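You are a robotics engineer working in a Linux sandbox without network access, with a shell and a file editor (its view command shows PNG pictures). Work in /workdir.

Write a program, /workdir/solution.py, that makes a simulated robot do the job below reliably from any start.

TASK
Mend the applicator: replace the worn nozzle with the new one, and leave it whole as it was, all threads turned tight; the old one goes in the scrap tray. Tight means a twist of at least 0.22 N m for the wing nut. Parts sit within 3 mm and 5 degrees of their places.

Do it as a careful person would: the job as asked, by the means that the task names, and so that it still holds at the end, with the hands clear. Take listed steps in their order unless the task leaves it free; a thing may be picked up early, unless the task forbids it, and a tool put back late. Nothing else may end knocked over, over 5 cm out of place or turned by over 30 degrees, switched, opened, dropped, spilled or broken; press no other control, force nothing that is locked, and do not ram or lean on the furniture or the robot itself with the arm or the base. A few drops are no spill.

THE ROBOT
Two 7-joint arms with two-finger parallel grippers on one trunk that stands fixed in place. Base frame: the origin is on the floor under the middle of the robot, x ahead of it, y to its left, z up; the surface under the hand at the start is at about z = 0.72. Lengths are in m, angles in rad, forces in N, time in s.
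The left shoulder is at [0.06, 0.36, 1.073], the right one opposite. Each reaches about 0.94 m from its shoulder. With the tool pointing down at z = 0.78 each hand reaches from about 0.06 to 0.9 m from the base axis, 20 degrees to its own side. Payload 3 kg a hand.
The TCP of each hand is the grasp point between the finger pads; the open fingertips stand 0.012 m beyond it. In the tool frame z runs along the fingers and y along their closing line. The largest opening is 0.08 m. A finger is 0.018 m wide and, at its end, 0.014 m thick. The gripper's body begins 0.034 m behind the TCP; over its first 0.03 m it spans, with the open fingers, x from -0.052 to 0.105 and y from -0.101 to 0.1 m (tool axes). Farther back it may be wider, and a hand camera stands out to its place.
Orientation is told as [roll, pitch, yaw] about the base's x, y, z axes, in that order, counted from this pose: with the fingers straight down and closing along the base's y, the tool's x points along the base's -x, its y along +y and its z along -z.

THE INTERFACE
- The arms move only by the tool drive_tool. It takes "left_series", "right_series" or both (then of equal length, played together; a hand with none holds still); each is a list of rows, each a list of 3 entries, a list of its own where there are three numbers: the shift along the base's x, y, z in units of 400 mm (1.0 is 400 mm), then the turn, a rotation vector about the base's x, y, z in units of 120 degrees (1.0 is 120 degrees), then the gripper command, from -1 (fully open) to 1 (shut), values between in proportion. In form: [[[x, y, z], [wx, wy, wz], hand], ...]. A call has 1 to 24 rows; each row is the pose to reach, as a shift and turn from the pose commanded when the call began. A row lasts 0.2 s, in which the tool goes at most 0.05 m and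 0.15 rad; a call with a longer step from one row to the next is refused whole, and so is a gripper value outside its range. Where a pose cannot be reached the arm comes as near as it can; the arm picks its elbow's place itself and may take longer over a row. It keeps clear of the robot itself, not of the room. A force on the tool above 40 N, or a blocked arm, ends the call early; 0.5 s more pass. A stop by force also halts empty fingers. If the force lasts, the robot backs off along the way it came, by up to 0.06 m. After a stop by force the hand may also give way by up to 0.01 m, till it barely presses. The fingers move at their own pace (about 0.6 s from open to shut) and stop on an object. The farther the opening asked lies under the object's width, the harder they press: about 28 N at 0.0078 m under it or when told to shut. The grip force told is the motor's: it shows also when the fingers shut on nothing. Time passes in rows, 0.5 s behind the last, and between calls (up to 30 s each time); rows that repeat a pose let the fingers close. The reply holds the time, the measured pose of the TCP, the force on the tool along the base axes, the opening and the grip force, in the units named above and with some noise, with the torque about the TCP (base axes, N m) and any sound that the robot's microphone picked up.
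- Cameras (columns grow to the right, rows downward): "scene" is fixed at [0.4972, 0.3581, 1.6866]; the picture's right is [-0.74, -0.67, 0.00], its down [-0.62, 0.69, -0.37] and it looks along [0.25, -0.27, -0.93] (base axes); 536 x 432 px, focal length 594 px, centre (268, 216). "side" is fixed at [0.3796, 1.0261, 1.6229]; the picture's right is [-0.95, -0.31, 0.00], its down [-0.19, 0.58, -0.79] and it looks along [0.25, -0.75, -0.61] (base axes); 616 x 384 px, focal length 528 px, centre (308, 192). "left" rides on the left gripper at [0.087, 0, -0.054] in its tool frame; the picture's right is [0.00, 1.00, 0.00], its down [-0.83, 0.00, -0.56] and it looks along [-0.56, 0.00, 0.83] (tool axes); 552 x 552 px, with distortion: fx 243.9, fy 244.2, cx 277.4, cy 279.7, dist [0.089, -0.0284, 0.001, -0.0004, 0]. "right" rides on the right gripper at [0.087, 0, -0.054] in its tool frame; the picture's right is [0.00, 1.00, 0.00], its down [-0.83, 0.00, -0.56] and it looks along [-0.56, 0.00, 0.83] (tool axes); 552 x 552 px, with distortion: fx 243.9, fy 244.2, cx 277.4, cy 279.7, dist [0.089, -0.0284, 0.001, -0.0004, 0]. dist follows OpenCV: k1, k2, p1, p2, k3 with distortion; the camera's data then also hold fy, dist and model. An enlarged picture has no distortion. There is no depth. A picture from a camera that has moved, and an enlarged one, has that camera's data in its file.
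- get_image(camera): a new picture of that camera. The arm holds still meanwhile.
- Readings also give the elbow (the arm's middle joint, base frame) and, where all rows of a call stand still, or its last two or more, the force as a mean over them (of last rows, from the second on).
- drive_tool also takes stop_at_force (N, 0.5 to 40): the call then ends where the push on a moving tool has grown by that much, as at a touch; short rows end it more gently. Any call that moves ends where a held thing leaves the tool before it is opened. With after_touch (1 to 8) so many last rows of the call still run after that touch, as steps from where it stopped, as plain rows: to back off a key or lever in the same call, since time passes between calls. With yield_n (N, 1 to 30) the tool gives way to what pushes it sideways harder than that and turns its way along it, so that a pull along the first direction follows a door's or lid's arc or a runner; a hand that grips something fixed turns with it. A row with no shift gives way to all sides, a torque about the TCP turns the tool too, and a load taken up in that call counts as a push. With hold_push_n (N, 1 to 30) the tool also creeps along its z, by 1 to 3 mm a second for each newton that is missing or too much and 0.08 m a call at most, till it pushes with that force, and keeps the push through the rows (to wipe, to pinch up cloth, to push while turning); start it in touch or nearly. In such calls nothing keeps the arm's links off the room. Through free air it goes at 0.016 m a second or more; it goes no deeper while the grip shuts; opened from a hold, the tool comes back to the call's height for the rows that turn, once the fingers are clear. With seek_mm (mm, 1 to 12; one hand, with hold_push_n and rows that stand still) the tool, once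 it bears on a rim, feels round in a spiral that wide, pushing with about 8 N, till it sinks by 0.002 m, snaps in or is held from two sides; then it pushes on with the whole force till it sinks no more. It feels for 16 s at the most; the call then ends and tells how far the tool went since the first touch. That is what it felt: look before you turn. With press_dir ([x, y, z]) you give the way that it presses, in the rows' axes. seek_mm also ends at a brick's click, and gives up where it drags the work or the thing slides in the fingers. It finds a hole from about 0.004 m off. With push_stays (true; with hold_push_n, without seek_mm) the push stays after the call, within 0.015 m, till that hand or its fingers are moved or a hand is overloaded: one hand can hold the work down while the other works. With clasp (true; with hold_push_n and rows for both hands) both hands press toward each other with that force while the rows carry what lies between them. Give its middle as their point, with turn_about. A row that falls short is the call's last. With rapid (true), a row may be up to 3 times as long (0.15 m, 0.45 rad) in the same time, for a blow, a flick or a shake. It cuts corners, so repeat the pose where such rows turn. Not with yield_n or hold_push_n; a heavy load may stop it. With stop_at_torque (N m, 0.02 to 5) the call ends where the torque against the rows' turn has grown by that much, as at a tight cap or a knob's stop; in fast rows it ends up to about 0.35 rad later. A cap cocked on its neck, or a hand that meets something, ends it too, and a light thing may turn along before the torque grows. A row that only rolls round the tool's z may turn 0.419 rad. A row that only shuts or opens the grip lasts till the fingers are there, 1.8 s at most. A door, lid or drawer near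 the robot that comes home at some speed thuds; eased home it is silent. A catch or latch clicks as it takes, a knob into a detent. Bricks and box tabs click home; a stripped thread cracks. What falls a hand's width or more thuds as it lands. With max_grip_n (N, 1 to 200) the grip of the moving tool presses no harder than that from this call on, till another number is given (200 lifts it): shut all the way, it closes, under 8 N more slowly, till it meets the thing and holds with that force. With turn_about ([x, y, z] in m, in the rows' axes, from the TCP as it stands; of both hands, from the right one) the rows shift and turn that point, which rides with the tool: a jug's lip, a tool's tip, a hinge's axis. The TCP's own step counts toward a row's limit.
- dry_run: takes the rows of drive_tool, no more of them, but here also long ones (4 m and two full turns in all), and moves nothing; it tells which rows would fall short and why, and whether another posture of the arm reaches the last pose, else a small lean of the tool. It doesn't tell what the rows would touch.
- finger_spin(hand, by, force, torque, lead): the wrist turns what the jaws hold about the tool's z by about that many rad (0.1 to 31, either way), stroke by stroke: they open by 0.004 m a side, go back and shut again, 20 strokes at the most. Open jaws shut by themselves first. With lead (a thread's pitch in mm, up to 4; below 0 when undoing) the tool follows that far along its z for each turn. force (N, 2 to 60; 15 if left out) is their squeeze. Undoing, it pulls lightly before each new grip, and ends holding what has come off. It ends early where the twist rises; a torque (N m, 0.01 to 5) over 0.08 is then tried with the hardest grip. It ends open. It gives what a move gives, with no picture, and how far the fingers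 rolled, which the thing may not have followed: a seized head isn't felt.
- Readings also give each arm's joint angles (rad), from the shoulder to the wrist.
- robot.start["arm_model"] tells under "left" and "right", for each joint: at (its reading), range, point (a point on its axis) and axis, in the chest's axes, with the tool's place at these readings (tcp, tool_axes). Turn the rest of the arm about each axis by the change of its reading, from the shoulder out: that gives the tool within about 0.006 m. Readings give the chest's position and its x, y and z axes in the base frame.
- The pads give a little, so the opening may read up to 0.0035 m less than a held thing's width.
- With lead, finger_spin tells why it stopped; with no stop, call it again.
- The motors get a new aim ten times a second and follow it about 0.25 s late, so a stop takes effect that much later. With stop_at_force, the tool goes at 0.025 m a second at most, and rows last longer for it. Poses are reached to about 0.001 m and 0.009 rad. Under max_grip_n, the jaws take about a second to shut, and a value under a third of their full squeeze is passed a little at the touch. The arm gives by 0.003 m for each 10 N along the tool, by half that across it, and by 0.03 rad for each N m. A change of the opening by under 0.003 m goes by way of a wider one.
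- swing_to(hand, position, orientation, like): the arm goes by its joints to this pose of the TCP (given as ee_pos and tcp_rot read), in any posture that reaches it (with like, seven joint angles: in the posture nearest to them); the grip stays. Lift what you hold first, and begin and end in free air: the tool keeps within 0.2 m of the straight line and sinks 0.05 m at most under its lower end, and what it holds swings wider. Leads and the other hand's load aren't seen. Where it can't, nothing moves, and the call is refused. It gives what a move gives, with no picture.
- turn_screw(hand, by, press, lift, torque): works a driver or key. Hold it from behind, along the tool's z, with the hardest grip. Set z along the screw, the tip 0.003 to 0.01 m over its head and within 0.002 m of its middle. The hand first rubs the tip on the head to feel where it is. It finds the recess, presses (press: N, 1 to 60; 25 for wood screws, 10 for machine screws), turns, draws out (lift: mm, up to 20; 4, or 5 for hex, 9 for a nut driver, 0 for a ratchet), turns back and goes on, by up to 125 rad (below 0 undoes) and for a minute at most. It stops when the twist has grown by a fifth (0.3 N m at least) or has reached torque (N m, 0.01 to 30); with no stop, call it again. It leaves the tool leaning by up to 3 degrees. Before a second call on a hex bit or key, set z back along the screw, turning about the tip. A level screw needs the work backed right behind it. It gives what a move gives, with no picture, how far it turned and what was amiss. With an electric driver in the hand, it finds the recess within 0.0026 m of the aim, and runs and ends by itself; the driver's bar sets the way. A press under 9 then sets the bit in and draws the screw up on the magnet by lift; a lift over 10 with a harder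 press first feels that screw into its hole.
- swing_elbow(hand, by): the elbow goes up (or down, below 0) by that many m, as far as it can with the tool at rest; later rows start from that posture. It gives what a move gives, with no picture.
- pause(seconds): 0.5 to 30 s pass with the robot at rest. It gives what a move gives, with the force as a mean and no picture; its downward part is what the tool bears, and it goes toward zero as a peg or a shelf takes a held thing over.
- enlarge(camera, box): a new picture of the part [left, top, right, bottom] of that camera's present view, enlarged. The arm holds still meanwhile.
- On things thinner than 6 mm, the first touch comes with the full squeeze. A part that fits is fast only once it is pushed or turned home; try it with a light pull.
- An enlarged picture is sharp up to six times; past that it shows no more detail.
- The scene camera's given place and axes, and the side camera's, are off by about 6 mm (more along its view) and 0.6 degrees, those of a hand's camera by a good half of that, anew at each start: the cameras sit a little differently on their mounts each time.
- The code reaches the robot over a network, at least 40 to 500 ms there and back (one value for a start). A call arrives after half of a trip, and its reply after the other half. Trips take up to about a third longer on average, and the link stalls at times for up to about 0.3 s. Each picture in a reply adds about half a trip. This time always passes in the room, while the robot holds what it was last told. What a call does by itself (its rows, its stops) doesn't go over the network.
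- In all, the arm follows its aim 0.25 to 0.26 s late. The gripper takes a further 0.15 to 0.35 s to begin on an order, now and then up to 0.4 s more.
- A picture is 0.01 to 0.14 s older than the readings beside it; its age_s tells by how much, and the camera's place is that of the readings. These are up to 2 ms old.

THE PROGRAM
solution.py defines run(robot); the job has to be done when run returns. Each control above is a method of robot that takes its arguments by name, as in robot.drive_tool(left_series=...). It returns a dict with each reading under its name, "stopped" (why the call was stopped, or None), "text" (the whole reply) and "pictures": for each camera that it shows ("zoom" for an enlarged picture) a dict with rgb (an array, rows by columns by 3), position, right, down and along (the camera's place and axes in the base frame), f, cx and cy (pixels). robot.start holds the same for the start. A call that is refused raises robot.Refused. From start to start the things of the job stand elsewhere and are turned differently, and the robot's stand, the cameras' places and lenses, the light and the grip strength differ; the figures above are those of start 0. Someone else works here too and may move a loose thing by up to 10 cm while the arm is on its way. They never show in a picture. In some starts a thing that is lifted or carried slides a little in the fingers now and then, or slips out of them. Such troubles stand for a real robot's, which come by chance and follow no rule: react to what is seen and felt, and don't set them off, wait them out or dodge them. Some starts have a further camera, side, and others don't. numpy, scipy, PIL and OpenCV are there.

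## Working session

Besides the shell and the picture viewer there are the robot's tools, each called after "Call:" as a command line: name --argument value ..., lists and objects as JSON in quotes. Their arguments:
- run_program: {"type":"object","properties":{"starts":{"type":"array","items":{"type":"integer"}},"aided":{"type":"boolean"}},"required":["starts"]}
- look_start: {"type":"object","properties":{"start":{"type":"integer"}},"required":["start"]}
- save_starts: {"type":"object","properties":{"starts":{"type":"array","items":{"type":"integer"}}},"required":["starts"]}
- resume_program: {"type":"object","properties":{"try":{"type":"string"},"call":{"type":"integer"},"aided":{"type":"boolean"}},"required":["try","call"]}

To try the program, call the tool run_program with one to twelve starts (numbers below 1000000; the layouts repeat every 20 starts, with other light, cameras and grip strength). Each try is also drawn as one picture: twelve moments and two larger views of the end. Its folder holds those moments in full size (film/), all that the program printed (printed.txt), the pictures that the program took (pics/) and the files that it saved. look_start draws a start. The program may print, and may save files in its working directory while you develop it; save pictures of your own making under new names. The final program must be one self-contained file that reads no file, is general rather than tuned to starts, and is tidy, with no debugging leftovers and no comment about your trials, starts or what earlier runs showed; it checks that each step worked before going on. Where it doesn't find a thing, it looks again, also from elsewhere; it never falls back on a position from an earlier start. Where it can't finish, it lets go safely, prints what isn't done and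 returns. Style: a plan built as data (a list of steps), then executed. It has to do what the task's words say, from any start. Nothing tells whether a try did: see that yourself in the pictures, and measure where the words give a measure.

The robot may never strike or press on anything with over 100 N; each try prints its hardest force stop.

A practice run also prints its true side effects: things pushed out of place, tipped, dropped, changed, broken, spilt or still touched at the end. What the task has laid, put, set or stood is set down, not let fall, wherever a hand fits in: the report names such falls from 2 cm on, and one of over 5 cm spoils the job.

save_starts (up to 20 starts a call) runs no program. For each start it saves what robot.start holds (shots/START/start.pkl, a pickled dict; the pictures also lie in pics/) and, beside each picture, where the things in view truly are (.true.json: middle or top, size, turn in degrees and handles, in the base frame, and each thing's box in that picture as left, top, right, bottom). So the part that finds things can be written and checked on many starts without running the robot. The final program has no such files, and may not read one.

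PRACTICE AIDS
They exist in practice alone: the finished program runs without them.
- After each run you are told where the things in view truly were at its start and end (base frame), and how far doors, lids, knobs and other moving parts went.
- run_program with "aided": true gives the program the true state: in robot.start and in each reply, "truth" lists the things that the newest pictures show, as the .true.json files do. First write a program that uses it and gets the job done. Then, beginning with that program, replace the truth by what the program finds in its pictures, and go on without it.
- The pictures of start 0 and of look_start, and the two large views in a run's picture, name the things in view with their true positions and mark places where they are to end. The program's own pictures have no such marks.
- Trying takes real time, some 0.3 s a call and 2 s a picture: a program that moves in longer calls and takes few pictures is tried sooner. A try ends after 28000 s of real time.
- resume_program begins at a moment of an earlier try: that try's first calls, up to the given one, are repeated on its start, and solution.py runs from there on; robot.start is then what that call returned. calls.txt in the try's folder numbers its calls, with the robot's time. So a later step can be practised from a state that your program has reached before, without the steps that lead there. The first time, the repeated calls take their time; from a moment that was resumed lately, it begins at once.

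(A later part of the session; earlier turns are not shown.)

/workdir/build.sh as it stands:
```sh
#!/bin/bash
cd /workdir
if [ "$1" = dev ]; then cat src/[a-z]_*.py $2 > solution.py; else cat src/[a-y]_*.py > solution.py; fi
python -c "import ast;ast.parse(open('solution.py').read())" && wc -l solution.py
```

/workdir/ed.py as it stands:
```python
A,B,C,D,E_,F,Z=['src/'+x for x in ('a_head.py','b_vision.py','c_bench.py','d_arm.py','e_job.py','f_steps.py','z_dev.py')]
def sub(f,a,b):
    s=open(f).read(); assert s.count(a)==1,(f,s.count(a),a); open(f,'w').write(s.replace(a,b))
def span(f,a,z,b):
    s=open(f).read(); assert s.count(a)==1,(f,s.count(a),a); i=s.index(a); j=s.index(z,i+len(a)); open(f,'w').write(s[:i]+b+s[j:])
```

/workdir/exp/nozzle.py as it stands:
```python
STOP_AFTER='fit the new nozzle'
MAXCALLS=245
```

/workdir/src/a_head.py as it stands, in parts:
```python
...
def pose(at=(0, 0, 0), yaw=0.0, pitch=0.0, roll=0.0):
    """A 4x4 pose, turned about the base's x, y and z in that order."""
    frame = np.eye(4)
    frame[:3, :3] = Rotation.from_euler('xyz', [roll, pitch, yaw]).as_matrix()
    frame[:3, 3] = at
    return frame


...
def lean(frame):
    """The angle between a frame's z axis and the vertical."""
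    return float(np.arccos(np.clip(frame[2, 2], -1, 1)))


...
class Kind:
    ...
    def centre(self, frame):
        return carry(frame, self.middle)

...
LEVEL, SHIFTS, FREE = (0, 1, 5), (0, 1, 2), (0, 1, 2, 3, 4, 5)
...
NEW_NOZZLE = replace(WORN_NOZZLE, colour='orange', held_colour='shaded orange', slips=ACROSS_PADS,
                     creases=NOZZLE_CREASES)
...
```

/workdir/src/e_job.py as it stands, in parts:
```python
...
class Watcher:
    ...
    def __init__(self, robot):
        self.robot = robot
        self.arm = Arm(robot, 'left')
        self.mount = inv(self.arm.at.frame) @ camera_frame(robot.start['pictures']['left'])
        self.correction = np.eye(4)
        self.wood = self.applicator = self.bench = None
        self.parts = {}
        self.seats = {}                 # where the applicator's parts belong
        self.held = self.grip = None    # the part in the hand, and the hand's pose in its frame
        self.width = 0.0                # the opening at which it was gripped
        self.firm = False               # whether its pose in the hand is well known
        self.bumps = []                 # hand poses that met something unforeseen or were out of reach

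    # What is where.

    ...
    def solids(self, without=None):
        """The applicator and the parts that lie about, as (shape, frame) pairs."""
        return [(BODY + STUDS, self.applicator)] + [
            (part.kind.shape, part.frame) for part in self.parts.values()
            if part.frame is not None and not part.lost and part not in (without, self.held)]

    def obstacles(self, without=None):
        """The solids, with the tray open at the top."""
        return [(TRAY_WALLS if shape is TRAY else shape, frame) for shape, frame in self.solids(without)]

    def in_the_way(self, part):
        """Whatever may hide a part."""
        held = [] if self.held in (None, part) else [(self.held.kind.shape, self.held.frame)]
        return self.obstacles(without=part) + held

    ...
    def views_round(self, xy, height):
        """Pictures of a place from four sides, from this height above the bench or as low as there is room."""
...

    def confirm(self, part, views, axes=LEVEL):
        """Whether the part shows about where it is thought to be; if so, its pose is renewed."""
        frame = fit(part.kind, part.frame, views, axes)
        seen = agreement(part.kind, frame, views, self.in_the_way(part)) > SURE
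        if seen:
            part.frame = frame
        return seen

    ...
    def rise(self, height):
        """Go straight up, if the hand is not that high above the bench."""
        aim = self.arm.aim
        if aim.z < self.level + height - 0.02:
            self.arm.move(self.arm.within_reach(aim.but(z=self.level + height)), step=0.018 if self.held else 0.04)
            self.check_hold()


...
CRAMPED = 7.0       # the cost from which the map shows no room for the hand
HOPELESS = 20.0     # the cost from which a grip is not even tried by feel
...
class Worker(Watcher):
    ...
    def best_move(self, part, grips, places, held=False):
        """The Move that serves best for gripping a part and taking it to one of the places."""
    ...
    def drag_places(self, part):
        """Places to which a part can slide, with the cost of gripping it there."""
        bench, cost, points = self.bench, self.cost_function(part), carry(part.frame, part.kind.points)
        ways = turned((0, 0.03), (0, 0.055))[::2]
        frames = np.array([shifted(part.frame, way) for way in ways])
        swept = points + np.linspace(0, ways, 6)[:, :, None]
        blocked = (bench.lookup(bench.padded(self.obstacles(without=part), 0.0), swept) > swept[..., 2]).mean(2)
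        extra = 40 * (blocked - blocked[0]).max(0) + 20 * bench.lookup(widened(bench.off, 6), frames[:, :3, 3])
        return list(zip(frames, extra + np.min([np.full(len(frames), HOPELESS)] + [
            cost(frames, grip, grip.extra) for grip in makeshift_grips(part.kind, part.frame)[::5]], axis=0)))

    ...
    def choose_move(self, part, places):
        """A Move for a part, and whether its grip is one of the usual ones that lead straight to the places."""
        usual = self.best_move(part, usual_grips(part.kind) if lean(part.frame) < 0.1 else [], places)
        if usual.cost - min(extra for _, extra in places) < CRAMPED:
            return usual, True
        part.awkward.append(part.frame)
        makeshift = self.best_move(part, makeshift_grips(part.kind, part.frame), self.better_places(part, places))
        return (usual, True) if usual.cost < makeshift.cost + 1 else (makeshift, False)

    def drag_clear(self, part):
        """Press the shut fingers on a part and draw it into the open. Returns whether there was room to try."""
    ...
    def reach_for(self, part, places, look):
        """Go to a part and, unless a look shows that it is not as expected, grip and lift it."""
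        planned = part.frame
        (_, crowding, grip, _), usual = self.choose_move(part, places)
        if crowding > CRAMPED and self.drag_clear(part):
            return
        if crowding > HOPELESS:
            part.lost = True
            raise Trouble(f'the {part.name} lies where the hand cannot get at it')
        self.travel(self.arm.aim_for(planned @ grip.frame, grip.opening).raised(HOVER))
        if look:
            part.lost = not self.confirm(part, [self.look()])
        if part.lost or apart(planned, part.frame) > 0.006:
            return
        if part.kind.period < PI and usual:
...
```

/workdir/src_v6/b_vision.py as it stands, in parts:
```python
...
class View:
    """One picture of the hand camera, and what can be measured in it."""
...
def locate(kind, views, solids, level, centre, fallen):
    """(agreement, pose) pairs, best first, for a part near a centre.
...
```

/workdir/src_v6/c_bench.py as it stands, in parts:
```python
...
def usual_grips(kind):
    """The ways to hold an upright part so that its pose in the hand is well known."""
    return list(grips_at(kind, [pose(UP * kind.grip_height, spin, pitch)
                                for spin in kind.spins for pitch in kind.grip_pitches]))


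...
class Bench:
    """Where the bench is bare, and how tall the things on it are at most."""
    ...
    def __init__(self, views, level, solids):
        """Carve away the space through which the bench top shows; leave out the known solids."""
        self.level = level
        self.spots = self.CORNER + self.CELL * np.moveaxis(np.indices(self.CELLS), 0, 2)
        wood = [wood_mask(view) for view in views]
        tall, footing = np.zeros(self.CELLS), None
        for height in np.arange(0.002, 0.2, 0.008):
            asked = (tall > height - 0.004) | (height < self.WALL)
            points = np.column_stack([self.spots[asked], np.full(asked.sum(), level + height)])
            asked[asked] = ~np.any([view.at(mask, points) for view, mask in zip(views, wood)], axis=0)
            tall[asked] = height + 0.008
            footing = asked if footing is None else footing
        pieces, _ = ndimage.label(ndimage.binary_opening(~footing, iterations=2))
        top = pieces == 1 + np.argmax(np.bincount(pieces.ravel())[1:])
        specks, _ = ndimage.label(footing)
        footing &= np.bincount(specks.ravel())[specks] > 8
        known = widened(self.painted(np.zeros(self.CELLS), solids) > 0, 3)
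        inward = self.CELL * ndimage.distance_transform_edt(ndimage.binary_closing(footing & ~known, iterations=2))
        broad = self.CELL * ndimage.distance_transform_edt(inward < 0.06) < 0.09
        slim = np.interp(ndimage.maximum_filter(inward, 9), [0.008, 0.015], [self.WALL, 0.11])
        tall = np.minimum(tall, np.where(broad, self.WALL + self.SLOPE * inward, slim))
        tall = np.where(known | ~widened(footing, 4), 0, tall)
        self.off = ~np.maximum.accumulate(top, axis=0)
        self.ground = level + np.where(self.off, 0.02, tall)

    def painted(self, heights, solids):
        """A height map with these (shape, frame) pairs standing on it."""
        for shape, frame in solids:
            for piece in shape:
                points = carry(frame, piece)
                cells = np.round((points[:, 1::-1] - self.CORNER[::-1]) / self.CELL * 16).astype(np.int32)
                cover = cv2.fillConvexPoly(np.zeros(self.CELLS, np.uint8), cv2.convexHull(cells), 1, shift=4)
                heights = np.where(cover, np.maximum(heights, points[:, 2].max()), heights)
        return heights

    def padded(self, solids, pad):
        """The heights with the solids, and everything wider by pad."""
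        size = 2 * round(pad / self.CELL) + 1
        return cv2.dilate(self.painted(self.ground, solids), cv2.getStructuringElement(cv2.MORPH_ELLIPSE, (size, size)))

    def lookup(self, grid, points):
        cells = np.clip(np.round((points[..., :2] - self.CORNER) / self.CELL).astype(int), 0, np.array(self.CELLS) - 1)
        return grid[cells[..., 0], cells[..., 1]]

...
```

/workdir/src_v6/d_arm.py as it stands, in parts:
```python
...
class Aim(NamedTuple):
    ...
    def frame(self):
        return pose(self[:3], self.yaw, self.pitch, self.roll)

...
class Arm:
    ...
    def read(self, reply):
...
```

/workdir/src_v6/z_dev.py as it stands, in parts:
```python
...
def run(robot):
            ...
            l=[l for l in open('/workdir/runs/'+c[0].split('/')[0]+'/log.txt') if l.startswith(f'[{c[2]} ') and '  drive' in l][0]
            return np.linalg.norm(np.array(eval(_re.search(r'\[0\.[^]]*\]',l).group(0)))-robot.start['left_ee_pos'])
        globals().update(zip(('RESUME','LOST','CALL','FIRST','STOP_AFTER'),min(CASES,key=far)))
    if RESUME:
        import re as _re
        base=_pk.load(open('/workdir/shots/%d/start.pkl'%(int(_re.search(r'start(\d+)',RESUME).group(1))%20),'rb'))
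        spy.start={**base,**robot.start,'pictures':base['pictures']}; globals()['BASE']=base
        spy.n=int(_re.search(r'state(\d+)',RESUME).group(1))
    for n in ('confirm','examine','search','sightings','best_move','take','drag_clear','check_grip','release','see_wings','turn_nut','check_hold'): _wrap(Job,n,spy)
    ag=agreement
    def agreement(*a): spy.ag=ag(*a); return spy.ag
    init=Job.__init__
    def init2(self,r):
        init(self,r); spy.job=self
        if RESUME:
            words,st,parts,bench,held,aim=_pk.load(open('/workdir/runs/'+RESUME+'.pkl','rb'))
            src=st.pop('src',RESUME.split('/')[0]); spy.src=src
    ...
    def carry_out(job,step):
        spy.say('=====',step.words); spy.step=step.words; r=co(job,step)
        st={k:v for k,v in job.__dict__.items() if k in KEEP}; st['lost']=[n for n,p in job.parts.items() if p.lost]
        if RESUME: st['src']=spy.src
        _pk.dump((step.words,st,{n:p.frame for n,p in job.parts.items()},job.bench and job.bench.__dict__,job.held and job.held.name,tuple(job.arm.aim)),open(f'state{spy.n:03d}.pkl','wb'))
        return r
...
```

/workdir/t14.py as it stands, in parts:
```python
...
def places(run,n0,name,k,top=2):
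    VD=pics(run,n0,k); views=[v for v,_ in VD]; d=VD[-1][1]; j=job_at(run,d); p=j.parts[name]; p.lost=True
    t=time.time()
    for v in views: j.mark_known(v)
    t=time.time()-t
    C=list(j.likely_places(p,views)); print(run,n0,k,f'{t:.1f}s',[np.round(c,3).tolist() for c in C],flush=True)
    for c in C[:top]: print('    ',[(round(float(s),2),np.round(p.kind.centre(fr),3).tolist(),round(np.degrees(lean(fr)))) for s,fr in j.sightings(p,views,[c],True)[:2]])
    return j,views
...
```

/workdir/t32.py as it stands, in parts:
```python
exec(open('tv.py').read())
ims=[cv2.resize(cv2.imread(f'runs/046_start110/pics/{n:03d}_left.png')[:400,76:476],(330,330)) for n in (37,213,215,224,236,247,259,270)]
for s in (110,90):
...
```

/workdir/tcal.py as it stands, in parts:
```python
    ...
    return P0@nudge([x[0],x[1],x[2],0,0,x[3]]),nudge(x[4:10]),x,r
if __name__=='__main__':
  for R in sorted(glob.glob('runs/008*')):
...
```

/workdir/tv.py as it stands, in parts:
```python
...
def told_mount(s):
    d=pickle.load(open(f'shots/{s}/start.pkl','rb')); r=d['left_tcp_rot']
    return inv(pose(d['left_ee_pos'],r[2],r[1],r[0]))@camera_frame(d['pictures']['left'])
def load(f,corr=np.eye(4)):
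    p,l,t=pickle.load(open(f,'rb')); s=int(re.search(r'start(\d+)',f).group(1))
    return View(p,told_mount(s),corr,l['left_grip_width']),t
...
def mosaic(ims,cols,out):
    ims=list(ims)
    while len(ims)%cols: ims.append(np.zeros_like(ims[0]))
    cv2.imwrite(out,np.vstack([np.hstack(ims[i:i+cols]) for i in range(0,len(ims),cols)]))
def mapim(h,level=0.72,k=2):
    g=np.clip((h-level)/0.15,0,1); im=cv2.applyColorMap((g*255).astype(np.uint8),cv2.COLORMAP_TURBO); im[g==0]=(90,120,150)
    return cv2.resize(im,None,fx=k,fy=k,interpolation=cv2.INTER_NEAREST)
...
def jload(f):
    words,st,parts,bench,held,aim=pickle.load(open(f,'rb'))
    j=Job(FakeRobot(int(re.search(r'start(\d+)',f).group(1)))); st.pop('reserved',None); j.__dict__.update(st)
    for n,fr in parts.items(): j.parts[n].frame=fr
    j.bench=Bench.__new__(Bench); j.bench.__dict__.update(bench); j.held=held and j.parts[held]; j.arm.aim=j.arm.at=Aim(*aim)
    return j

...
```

View /workdir/view/a.png

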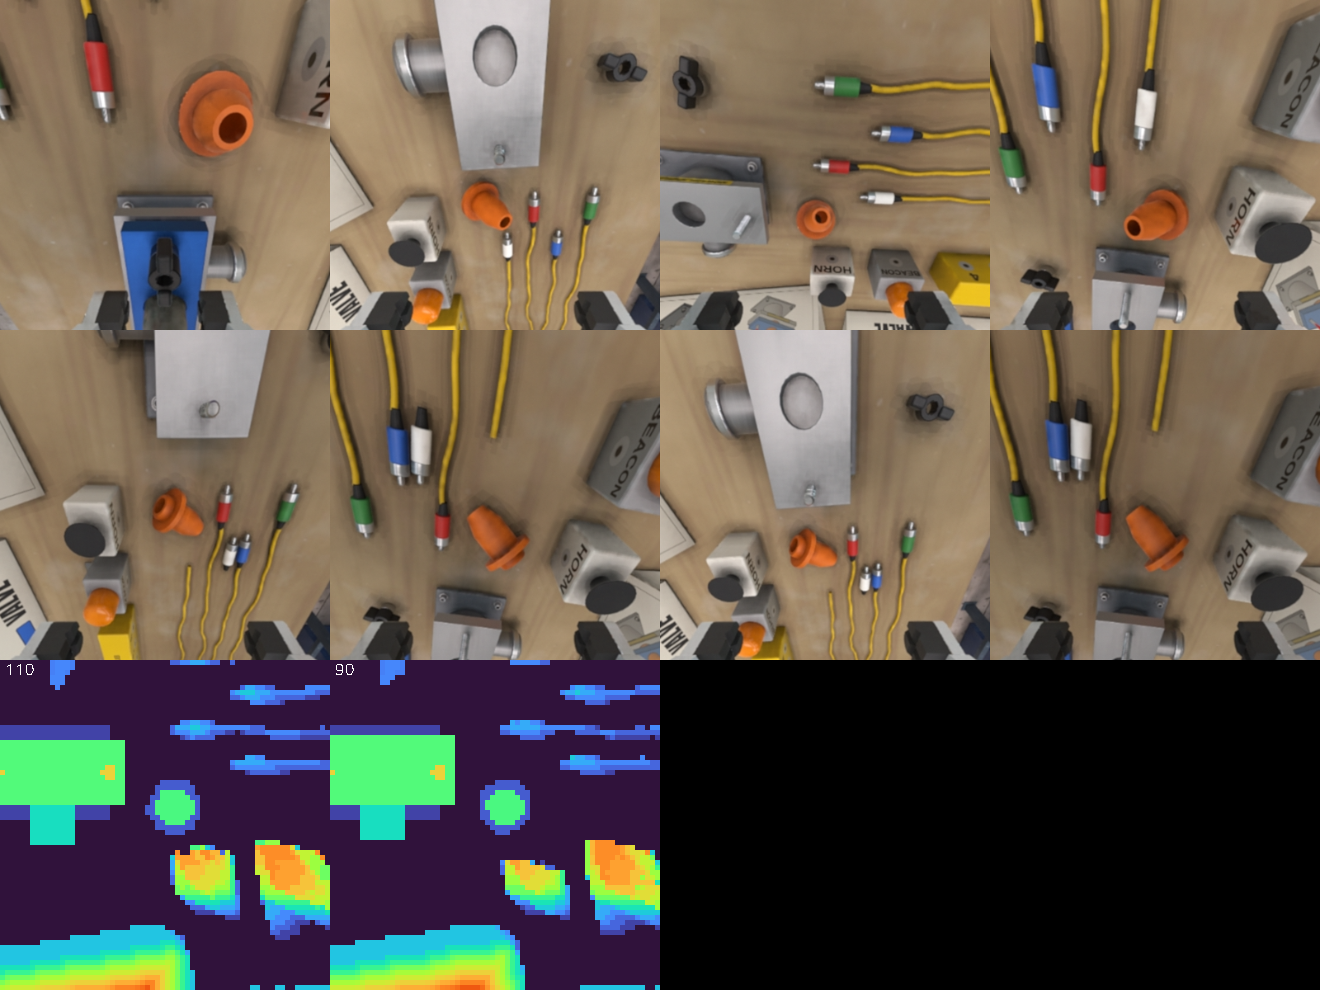

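```bash
cd /workdir && cat > t33.py <<'E'
exec(open('tv.py').read())
import json
run='runs/046_start110'; mount=told_mount(10)
def pic(n):
    f=f'{run}/pics/{n:03d}_left'; p=json.load(open(f+'.json')); p['rgb']=cv2.imread(f+'.png')[:,:,::-1].copy(); return p
j=jload('runs/047_start110/state169.pkl'); j0=jload('runs/047_start110/state026.pkl')
def views(ns): return [View(pic(n),mount,j.correction,0.08,j.wood) for n in ns]
S=views((4,6,8,11,14,16,18,21,24,30,33))
R=views((213,215,217,220)); C=views((222,224,226,228))
noz=j.parts['new nozzle']; up=noz.frame.copy()
places=[(j.seats['new nozzle']@pose(yaw=s),0.0) for s in NEW_NOZZLE.spins]
best=lambda V,c: locate(NEW_NOZZLE,V,j.in_the_way(noz),j.level,np.array(c),True)[0]
f1=best(C,(0.757,0.312,0.74)); f2=best(views((268,270,272,274)),(0.746,0.35,0.739))
print(f1[0],NEW_NOZZLE.centre(f1[1]),f2[0],NEW_NOZZLE.centre(f2[1]))
ims=[]
if __name__=='__main__':
  for name,V in (('survey',S),('+round',S+R),('+close',S+C),('+both',S+R+C)):
    t=time.time(); j.bench=b=Bench(V,j.level,j0.solids()); t=time.time()-t
    m=mapim(b.painted(b.ground,j.obstacles(without=noz))[55:121,130:196],k=5); cv2.putText(m,name,(4,14),0,0.5,(255,255,255),1); ims.append(m)
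    for what,fr in (('upright',up),('fallen1',f1[1]),('fallen2',f2[1])):
        noz.frame=fr; noz.awkward=[]
        u=j.best_move(noz,usual_grips(noz.kind) if lean(fr)<0.1 else [],places)
        mv,us=j.choose_move(noz,places)
        print(name,f'{t:.1f}s',what,f'usual {u.crowding:.1f} chosen {mv.cost:.1f}/{mv.crowding:.1f}',us,flush=True)
  mosaic(ims,4,'view/a.png')
E
python t33.py
```

```text
0.9555569368473397 [0.74948993 0.32606777 0.75230207] 0.9480308566788469 [0.74388012 0.34676353 0.73939105]
survey 0.3s upright usual 13.1 chosen 13.4/13.1 True
survey 0.3s fallen1 usual inf chosen 18.3/13.3 False
survey 0.3s fallen2 usual inf chosen 29.3/19.9 False
+round 0.4s upright usual 4.4 chosen 4.5/4.4 True
+round 0.4s fallen1 usual inf chosen 13.0/1.7 False
+round 0.4s fallen2 usual inf chosen 21.2/5.5 False
+close 0.3s upright usual 4.2 chosen 4.3/4.2 True
+close 0.3s fallen1 usual inf chosen 13.0/1.7 False
+close 0.3s fallen2 usual inf chosen 22.0/6.4 False
+both 0.4s upright usual 4.2 chosen 4.3/4.2 True
+both 0.4s fallen1 usual inf chosen 13.0/1.7 False
+both 0.4s fallen2 usual inf chosen 21.2/5.5 False
```

View /workdir/view/a.png

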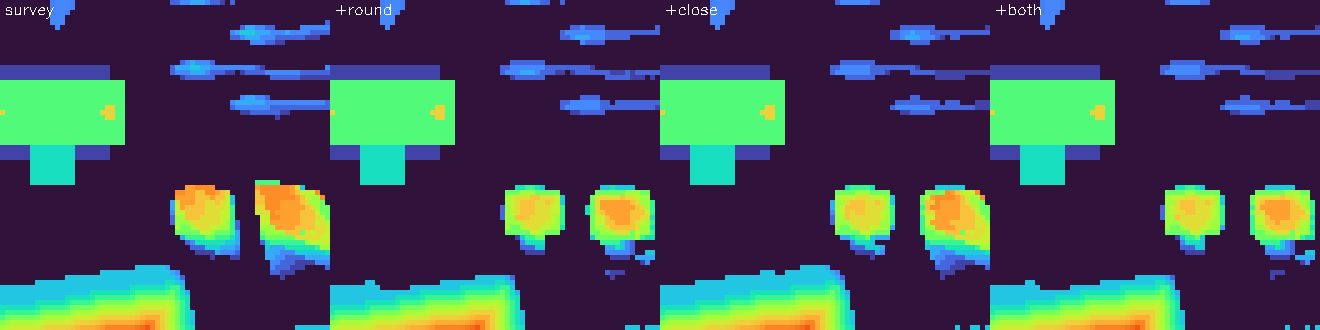

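```bash
cd /workdir && cp -r src src_v7 && python - <<'E'
from ed import *
sub(C, """        self.level = level
        self.spots""", """        self.views, self.level, self.solids = views, level, solids
        self.spots""")
sub(C, """    def painted(self, heights, solids):""", """    def refined(self, views):
        \"\"\"The map that results from these further views.\"\"\"
        return Bench(self.views + views, self.level, self.solids)

    def painted(self, heights, solids):""")
sub(E_, """        self.bumps = []                 # hand poses that met something unforeseen or were out of reach
""", """        self.bumps = []                 # hand poses that met something unforeseen or were out of reach
        self.well_mapped = []           # places round which the map has been refined
""")
sub(E_, """    def confirm(self, part, views, axes=LEVEL):""", """    def refine_map(self, part):
        \"\"\"Map a part's surroundings from close by, unless that has been done. Returns whether the map is new.\"\"\"
        xy = part.kind.centre(part.frame)[:2]
        if any(np.linalg.norm(xy - other) < 0.05 for other in self.well_mapped):
            return False
        self.rise(0.19)
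        self.bench = self.bench.refined(self.views_round(xy, 0.19))
        self.well_mapped.append(xy)
        return True

    def confirm(self, part, views, axes=LEVEL):""")
sub(E_, """        \"\"\"A Move for a part, and whether its grip is one of the usual ones that lead straight to the places.\"\"\"
""", """        \"\"\"A Move for a part, and whether its grip is one of the usual ones that lead straight to the places.

        The map errs on the tall side, so the hand takes a closer look before it settles for another grip.
        \"\"\"
""")
sub(E_, """            return usual, True
        part.awkward.append(part.frame)
""", """            return usual, True
        if self.refine_map(part):
            return self.choose_move(part, places)
        part.awkward.append(part.frame)
""")
sub(E_, """        if crowding > CRAMPED and self.drag_clear(part):
            return
""", """        may_topple = len(part.kind.rests) > 1 and lean(part.frame) < 0.1
        if crowding > (HOPELESS if may_topple else CRAMPED) and self.drag_clear(part):
            return
""")
sub(E_, """ > swept[..., 2]).mean(2)
""", """ > swept[..., 2]).mean(2)
        blocked += 0.5 * (bench.lookup(bench.padded((), 0.015), swept) > bench.level + 0.005).mean(2)
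""")
sub(Z, "job.bench and job.bench.__dict__,", "job.bench and {k:v for k,v in job.bench.__dict__.items() if k not in ('views','solids')},")
sub(Z, "for n in ('confirm','examine',", "for n in ('refine_map','confirm','examine',")
E
cat exp/slide.py; echo ----; cat exp/drops.py; echo ----; cat exp/skip.py; cat chk.py
```

```text
SKIP=('run the','tighten','try the','inspect')
_lift=Worker.lift; _slid=set()
def _lift2(self,height):
    p=self.held; key=(p.name,SPY.step)
    if height==0.03 and self.firm and key not in _slid:
        _slid.add(key); rng=np.random.default_rng(int(abs(SPY.start['right_ee_pos'][0])*1e4)+SPY.n)
        S={'blue':rng.uniform(0.001,0.004),'black':rng.uniform(0.004,0.013)}.get(p.kind.colour,rng.uniform(0.004,0.028))
        SPY.say('INJECT SLIDE',p.name,round(S,4)); a=self.arm.aim; g=self.grip; self.held=None
        w=min(self.width+0.008,0.08); self.arm.set_opening(w); self.arm.move(a.raised(S).but(opening=w),step=0.005,hold=1); self.arm.set_opening(0.0); self.held=p
    return _lift(self,height)
Worker.lift=_lift2
MAXCPU=600; MAXCALLS=1000
----
SKIP=('run the','tighten','try the','inspect')
_done={}
def DROPS(spy,k):
    """drop each step's part once, at a random row of its first long carry"""
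    rows=k['left_series']; key=spy.step
    if len(k)>1 or len(rows)<7 or rows[0][2]<0.9 or _done.get(key): return None
    rng=np.random.default_rng(int(abs(spy.start['right_ee_pos'][0])*1e4)+spy.n)
    _done[key]=1
    if rng.random()>PROB: return None
    return int(rng.integers(1,max(len(rows)-3,2)))
PROB=0.6
MAXCPU=600; MAXCALLS=1000
----
SKIP=('run the','tighten','try the','inspect')
import sys,re,glob
for r in sorted(glob.glob(f'runs/{sys.argv[1]}_*')):
    m=0; w=''; errs=[]; ev=[]
    for l in open(r+'/log.txt'):
        x=re.search(r' F \[([^]]*)\]',l)
        if x:
            f=sum(float(v)**2 for v in x.group(1).split(','))**.5
            if f>m: m=f; w=l[:12]
        x=re.search(r'\] (check_grip|release) +(\w+ \w+) .*err \[([^]]*)\]',l)
        if x and 'worn' not in l and max(abs(float(v)) for v in x.group(3).split())>2.5: errs.append(f'{l[:l.index(" ")]} {x.group(1)} {x.group(2)} {x.group(3)}')
        if 'MOVED' in l or 'TROUBLE' in l: ev.append(l[:125].rstrip())
    print('##',r,'max force',round(m,1),w); print(*errs,*ev,sep='\n')
```

```bash
cd /workdir && ./build.sh && awk 'length>120' solution.py; ./build.sh dev exp/drops.py
```

```text
1865 solution.py
2009 solution.py
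```

Call:
run_program --starts '[110,230,233,221,224,235]' --aided true

```text
start 110: the program ran to its end; ended at 1110 s after 495 calls; force stops 0; side effects: none; picture: runs/048_start110/film.png
truly, at the start (base frame, m): new nozzle middle [0.77, 0.322, 0.75], turned -6.0 degrees; clamp plate middle [0.735, 0.2, 0.794], turned -90.0 degrees; wing nut middle [0.735, 0.256, 0.813], turned -90.0 degrees; wing nut middle [0.735, 0.144, 0.813], turned -90.0 degrees; worn nozzle middle [0.735, 0.2, 0.803], turned -90.0 degrees; scrap top [0.752, -0.095, 0.724], turned -83.0 degrees; green plug middle [0.621, 0.345, 0.727], turned 1.0 degrees; blue plug middle [0.657, 0.405, 0.727], turned 1.0 degrees; red plug middle [0.693, 0.345, 0.727], turned 1.0 degrees; scrap tray middle [0.752, -0.095, 0.735], turned -83.0 degrees; white plug middle [0.729, 0.405, 0.727], turned 1.0 degrees
truly, at the end (base frame, m): new nozzle middle [0.735, 0.199, 0.803], turned 168.0 degrees; clamp plate middle [0.734, 0.199, 0.794], turned -90.0 degrees; wing nut middle [0.735, 0.256, 0.819], turned 87.0 degrees; wing nut middle [0.735, 0.144, 0.819], turned 79.0 degrees; worn nozzle middle [0.753, -0.096, 0.754], turned -88.0 degrees; scrap top [0.752, -0.095, 0.724], turned -83.0 degrees; green plug middle [0.621, 0.345, 0.727], turned 1.0 degrees; blue plug middle [0.657, 0.405, 0.727], turned 1.0 degrees; red plug middle [0.693, 0.345, 0.727], turned 1.0 degrees; white plug middle [0.729, 0.405, 0.727], turned 1.0 degrees
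unscrew the right nut and put it aside: a move was stopped (the held thing left the tool; the commanded pose is now the measured one)
the right nut slipped out of the fingers
put the clamp plate aside: a move was stopped (the held thing left the tool; the commanded pose is now the measured one)
the clamp plate slipped out of the fingers
put the worn nozzle in the scrap tray: a move was stopped (the held thing left the tool; the commanded pose is now the measured one)
the worn nozzle slipped out of the fingers
fit the new nozzle: a move was stopped (the held thing left the tool; the commanded pose is now the measured one)
the new nozzle slipped out of the fingers
fit the new nozzle: the hand met something on its way down
start the right nut on its stud: a move was stopped (the held thing left the tool; the commanded pose is now the measured one)
the right nut slipped out of the fingers

start 230: the program ran to its end; ended at 1216 s after 515 calls; force stops 0; side effects: none; picture: runs/048_start230/film.png
truly, at the start (base frame, m): new nozzle middle [0.77, 0.322, 0.75], turned -6.0 degrees; clamp plate middle [0.735, 0.2, 0.794], turned -90.0 degrees; wing nut middle [0.735, 0.256, 0.813], turned -90.0 degrees; wing nut middle [0.735, 0.144, 0.813], turned -90.0 degrees; worn nozzle middle [0.735, 0.2, 0.803], turned -90.0 degrees; scrap top [0.752, -0.095, 0.724], turned -83.0 degrees; green plug middle [0.621, 0.345, 0.727], turned 1.0 degrees; blue plug middle [0.657, 0.405, 0.727], turned 1.0 degrees; red plug middle [0.693, 0.345, 0.727], turned 1.0 degrees; white plug middle [0.729, 0.405, 0.727], turned 1.0 degrees
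truly, at the end (base frame, m): new nozzle middle [0.735, 0.2, 0.803], turned -77.0 degrees; clamp plate middle [0.735, 0.2, 0.794], turned -90.0 degrees; wing nut middle [0.735, 0.256, 0.819], turned 88.0 degrees; wing nut middle [0.735, 0.144, 0.819], turned -102.0 degrees; worn nozzle middle [0.742, -0.089, 0.754], turned 179.0 degrees; scrap top [0.752, -0.095, 0.724], turned -83.0 degrees; green plug middle [0.621, 0.345, 0.727], turned 1.0 degrees; blue plug middle [0.657, 0.405, 0.727], turned 1.0 degrees; red plug middle [0.693, 0.345, 0.727], turned 1.0 degrees; white plug middle [0.729, 0.405, 0.727], turned 1.0 degrees
survey the bench: the hand fell short of its aim
survey the bench: the hand fell short of its aim
put the worn nozzle in the scrap tray: a move was stopped (the held thing left the tool; the commanded pose is now the measured one)
the worn nozzle slipped out of the fingers
fit the new nozzle: a move was stopped (the held thing left the tool; the commanded pose is now the measured one)
the new nozzle slipped out of the fingers
fit the clamp plate: a move was stopped (the held thing left the tool; the commanded pose is now the measured one)
the clamp plate slipped out of the fingers
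start the right nut on its stud: a move was stopped (the held thing left the tool; the commanded pose is now the measured one)
the right nut slipped out of the fingers

start 233: the program ran to its end; ended at 1376 s after 559 calls; force stops 0; side effects: none; picture: runs/048_start233/film.png
truly, at the start (base frame, m): new nozzle middle [0.863, 0.159, 0.75], turned -174.0 degrees; clamp plate middle [0.735, 0.15, 0.794], turned -90.0 degrees; wing nut middle [0.735, 0.206, 0.813], turned -90.0 degrees; wing nut middle [0.735, 0.094, 0.813], turned -90.0 degrees; worn nozzle middle [0.735, 0.15, 0.803], turned -90.0 degrees; scrap top [0.67, -0.078, 0.724], turned -10.0 degrees; green plug middle [0.621, 0.295, 0.727], turned 1.0 degrees; blue plug middle [0.657, 0.355, 0.727], turned 1.0 degrees; red plug middle [0.693, 0.295, 0.727], turned 1.0 degrees; scrap tray middle [0.67, -0.078, 0.735], turned -10.0 degrees; white plug middle [0.729, 0.355, 0.727], turned 1.0 degrees
truly, at the end (base frame, m): new nozzle middle [0.886, 0.084, 0.739], turned 160.0 degrees; clamp plate middle [0.619, 0.16, 0.726], turned -90.0 degrees; wing nut middle [0.59, 0.03, 0.733], turned -91.0 degrees; wing nut middle [0.57, 0.331, 0.733], turned -91.0 degrees; worn nozzle middle [0.671, -0.082, 0.754], turned -75.0 degrees; scrap top [0.669, -0.082, 0.724], turned -11.0 degrees; green plug middle [0.621, 0.295, 0.727], turned 1.0 degrees; blue plug middle [0.657, 0.355, 0.727], turned 1.0 degrees; red plug middle [0.693, 0.295, 0.727], turned 1.0 degrees; white plug middle [0.729, 0.355, 0.727], turned 1.0 degrees
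unscrew the left nut and put it aside: a move was stopped (the held thing left the tool; the commanded pose is now the measured one)
the left nut slipped out of the fingers
unscrew the right nut and put it aside: a move was stopped (the held thing left the tool; the commanded pose is now the measured one)
the right nut slipped out of the fingers
put the clamp plate aside: a move was stopped (the held thing left the tool; the commanded pose is now the measured one)
the clamp plate slipped out of the fingers
fit the new nozzle: a move was stopped (the held thing left the tool; the commanded pose is now the measured one)
the new nozzle slipped out of the fingers
fit the new nozzle: the new nozzle lies where the hand cannot get at it
fit the new nozzle: the new nozzle lies where the hand cannot get at it
fit the new nozzle: the new nozzle lies where the hand cannot get at it
fit the new nozzle: the new nozzle lies where the hand cannot get at it
fit the new nozzle: the new nozzle lies where the hand cannot get at it
fit the new nozzle: the new nozzle lies where the hand cannot get at it
NOT DONE: fit the new nozzle; fit the clamp plate; start the left nut on its stud; run the left nut down; start the right nut on its stud; run the right nut down; tighten the right nut; tighten the left nut; try the right nut again; inspect the applicator; look into the scrap tray

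start 221: the program ran to its end; ended at 888 s after 299 calls; force stops 0; side effects: none; picture: runs/048_start221/film.png
truly, at the start (base frame, m): new nozzle middle [0.671, 0.253, 0.75], turned 94.0 degrees; clamp plate middle [0.735, 0.25, 0.794], turned -90.0 degrees; wing nut middle [0.735, 0.306, 0.813], turned -90.0 degrees; wing nut middle [0.735, 0.194, 0.813], turned -90.0 degrees; worn nozzle middle [0.735, 0.25, 0.803], turned -90.0 degrees; scrap top [0.718, -0.012, 0.724], turned -116.0 degrees; green plug middle [0.621, 0.395, 0.727], turned 1.0 degrees; scrap tray middle [0.718, -0.012, 0.735], turned -116.0 degrees; blue plug middle [0.657, 0.455, 0.727], turned 1.0 degrees; red plug middle [0.693, 0.395, 0.727], turned 1.0 degrees; white plug middle [0.729, 0.455, 0.727], turned 1.0 degrees
truly, at the end (base frame, m): new nozzle middle [0.667, 0.259, 0.752], turned 92.0 degrees; clamp plate middle [0.735, 0.25, 0.794], turned -90.0 degrees; wing nut middle [0.718, 0.34, 0.733], turned 17.0 degrees; wing nut middle [0.735, 0.194, 0.813], turned -90.0 degrees; worn nozzle middle [0.735, 0.25, 0.804], turned -90.0 degrees; scrap top [0.718, -0.012, 0.724], turned -116.0 degrees; green plug middle [0.621, 0.395, 0.727], turned 1.0 degrees; red plug middle [0.693, 0.395, 0.727], turned 1.0 degrees; blue plug middle [0.657, 0.455, 0.727], turned 1.0 degrees; white plug middle [0.729, 0.455, 0.727], turned 1.0 degrees
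unscrew the left nut and put it aside: a move was stopped (the held thing left the tool; the commanded pose is now the measured one)
the left nut slipped out of the fingers
unscrew the left nut and put it aside: the left nut lies where the hand cannot get at it
unscrew the left nut and put it aside: the left nut lies where the hand cannot get at it
unscrew the left nut and put it aside: the left nut lies where the hand cannot get at it
unscrew the left nut and put it aside: the left nut lies where the hand cannot get at it
unscrew the left nut and put it aside: the left nut is nowhere to be seen
unscrew the left nut and put it aside: the left nut lies where the hand cannot get at it
NOT DONE: unscrew the left nut and put it aside; unscrew the right nut and put it aside; put the clamp plate aside; put the worn nozzle in the scrap tray; fit the new nozzle; fit the clamp plate; start the left nut on its stud; run the left nut down; start the right nut on its stud; run the right nut down; tighten the right nut; tighten the left nut; try the right nut again; inspect the applicator; look into the scrap tray

start 224: the program ran to its end; ended at 1056 s after 497 calls; force stops 0; side effects: none; picture: runs/048_start224/film.png
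truly, at the start (base frame, m): new nozzle middle [0.66, 0.202, 0.75], turned -78.0 degrees; clamp plate middle [0.735, 0.2, 0.794], turned -90.0 degrees; wing nut middle [0.735, 0.256, 0.813], turned -90.0 degrees; wing nut middle [0.735, 0.144, 0.813], turned -90.0 degrees; worn nozzle middle [0.735, 0.2, 0.803], turned -90.0 degrees; scrap top [0.656, -0.15, 0.724], turned -89.0 degrees; scrap tray middle [0.656, -0.15, 0.735], turned -89.0 degrees; green plug middle [0.621, 0.345, 0.727], turned 1.0 degrees; blue plug middle [0.657, 0.405, 0.727], turned 1.0 degrees; red plug middle [0.693, 0.345, 0.727], turned 1.0 degrees
truly, at the end (base frame, m): new nozzle middle [0.735, 0.199, 0.803], turned 42.0 degrees; clamp plate middle [0.734, 0.199, 0.794], turned -90.0 degrees; wing nut middle [0.735, 0.256, 0.819], turned 87.0 degrees; wing nut middle [0.735, 0.144, 0.819], turned 79.0 degrees; worn nozzle middle [0.656, -0.151, 0.754], turned -90.0 degrees; scrap top [0.656, -0.15, 0.724], turned -89.0 degrees; green plug middle [0.586, 0.346, 0.727], turned -2.0 degrees; blue plug middle [0.657, 0.405, 0.727], turned 1.0 degrees; red plug middle [0.693, 0.345, 0.727], turned 1.0 degrees; white plug middle [0.729, 0.405, 0.727], turned 1.0 degrees
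unscrew the right nut and put it aside: a move was stopped (the held thing left the tool; the commanded pose is now the measured one)
the right nut slipped out of the fingers
put the clamp plate aside: a move was stopped (the held thing left the tool; the commanded pose is now the measured one)
the clamp plate slipped out of the fingers
start the right nut on its stud: a move was stopped (the held thing left the tool; the commanded pose is now the measured one)
the right nut slipped out of the fingers

start 235: the program ran to its end; ended at 1476 s after 706 calls; force stops 0; side effects: none; picture: runs/048_start235/film.png
truly, at the start (base frame, m): new nozzle middle [0.668, 0.155, 0.75], turned 8.0 degrees; clamp plate middle [0.735, 0.15, 0.794], turned -90.0 degrees; wing nut middle [0.735, 0.206, 0.813], turned -90.0 degrees; wing nut middle [0.735, 0.094, 0.813], turned -90.0 degrees; worn nozzle middle [0.735, 0.15, 0.803], turned -90.0 degrees; scrap top [0.677, -0.004, 0.724], turned 116.0 degrees; green plug middle [0.621, 0.295, 0.727], turned 1.0 degrees; blue plug middle [0.657, 0.355, 0.727], turned 1.0 degrees; red plug middle [0.693, 0.295, 0.727], turned 1.0 degrees; scrap tray middle [0.677, -0.004, 0.735], turned 116.0 degrees; white plug middle [0.729, 0.355, 0.727], turned 1.0 degrees
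truly, at the end (base frame, m): new nozzle middle [0.735, 0.15, 0.803], turned -31.0 degrees; clamp plate middle [0.736, 0.149, 0.794], turned -90.0 degrees; wing nut middle [0.735, 0.206, 0.819], turned 84.0 degrees; wing nut middle [0.735, 0.094, 0.819], turned 54.0 degrees; worn nozzle middle [0.677, -0.005, 0.754], turned -105.0 degrees; scrap top [0.677, -0.003, 0.724], turned 115.0 degrees; green plug middle [0.621, 0.295, 0.727], turned 1.0 degrees; blue plug middle [0.657, 0.355, 0.727], turned 1.0 degrees; red plug middle [0.693, 0.295, 0.727], turned 1.0 degrees; white plug middle [0.729, 0.355, 0.727], turned 1.0 degrees
unscrew the right nut and put it aside: a move was stopped (the held thing left the tool; the commanded pose is now the measured one)
the right nut slipped out of the fingers
unscrew the right nut and put it aside: a move was stopped (stopped in row 10 (left hand): the held thing left the tool; the commanded pose is now the measured one)
the right nut slipped out of the fingers
fit the clamp plate: a move was stopped (the held thing left the tool; the commanded pose is now the measured one)
the clamp plate slipped out of the fingers
fit the clamp plate: a move was stopped (stopped in row 11 (left hand): the held thing left the tool; the commanded pose is now the measured one)
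the clamp plate slipped out of the fingers
start the left nut on its stud: a move was stopped (stopped in row 11 (left hand): the held thing left the tool; the commanded pose is now the measured one)
the left nut slipped out of the fingers
start the right nut on its stud: a move was stopped (the held thing left the tool; the commanded pose is now the measured one)
the right nut slipped out of the fingers
```

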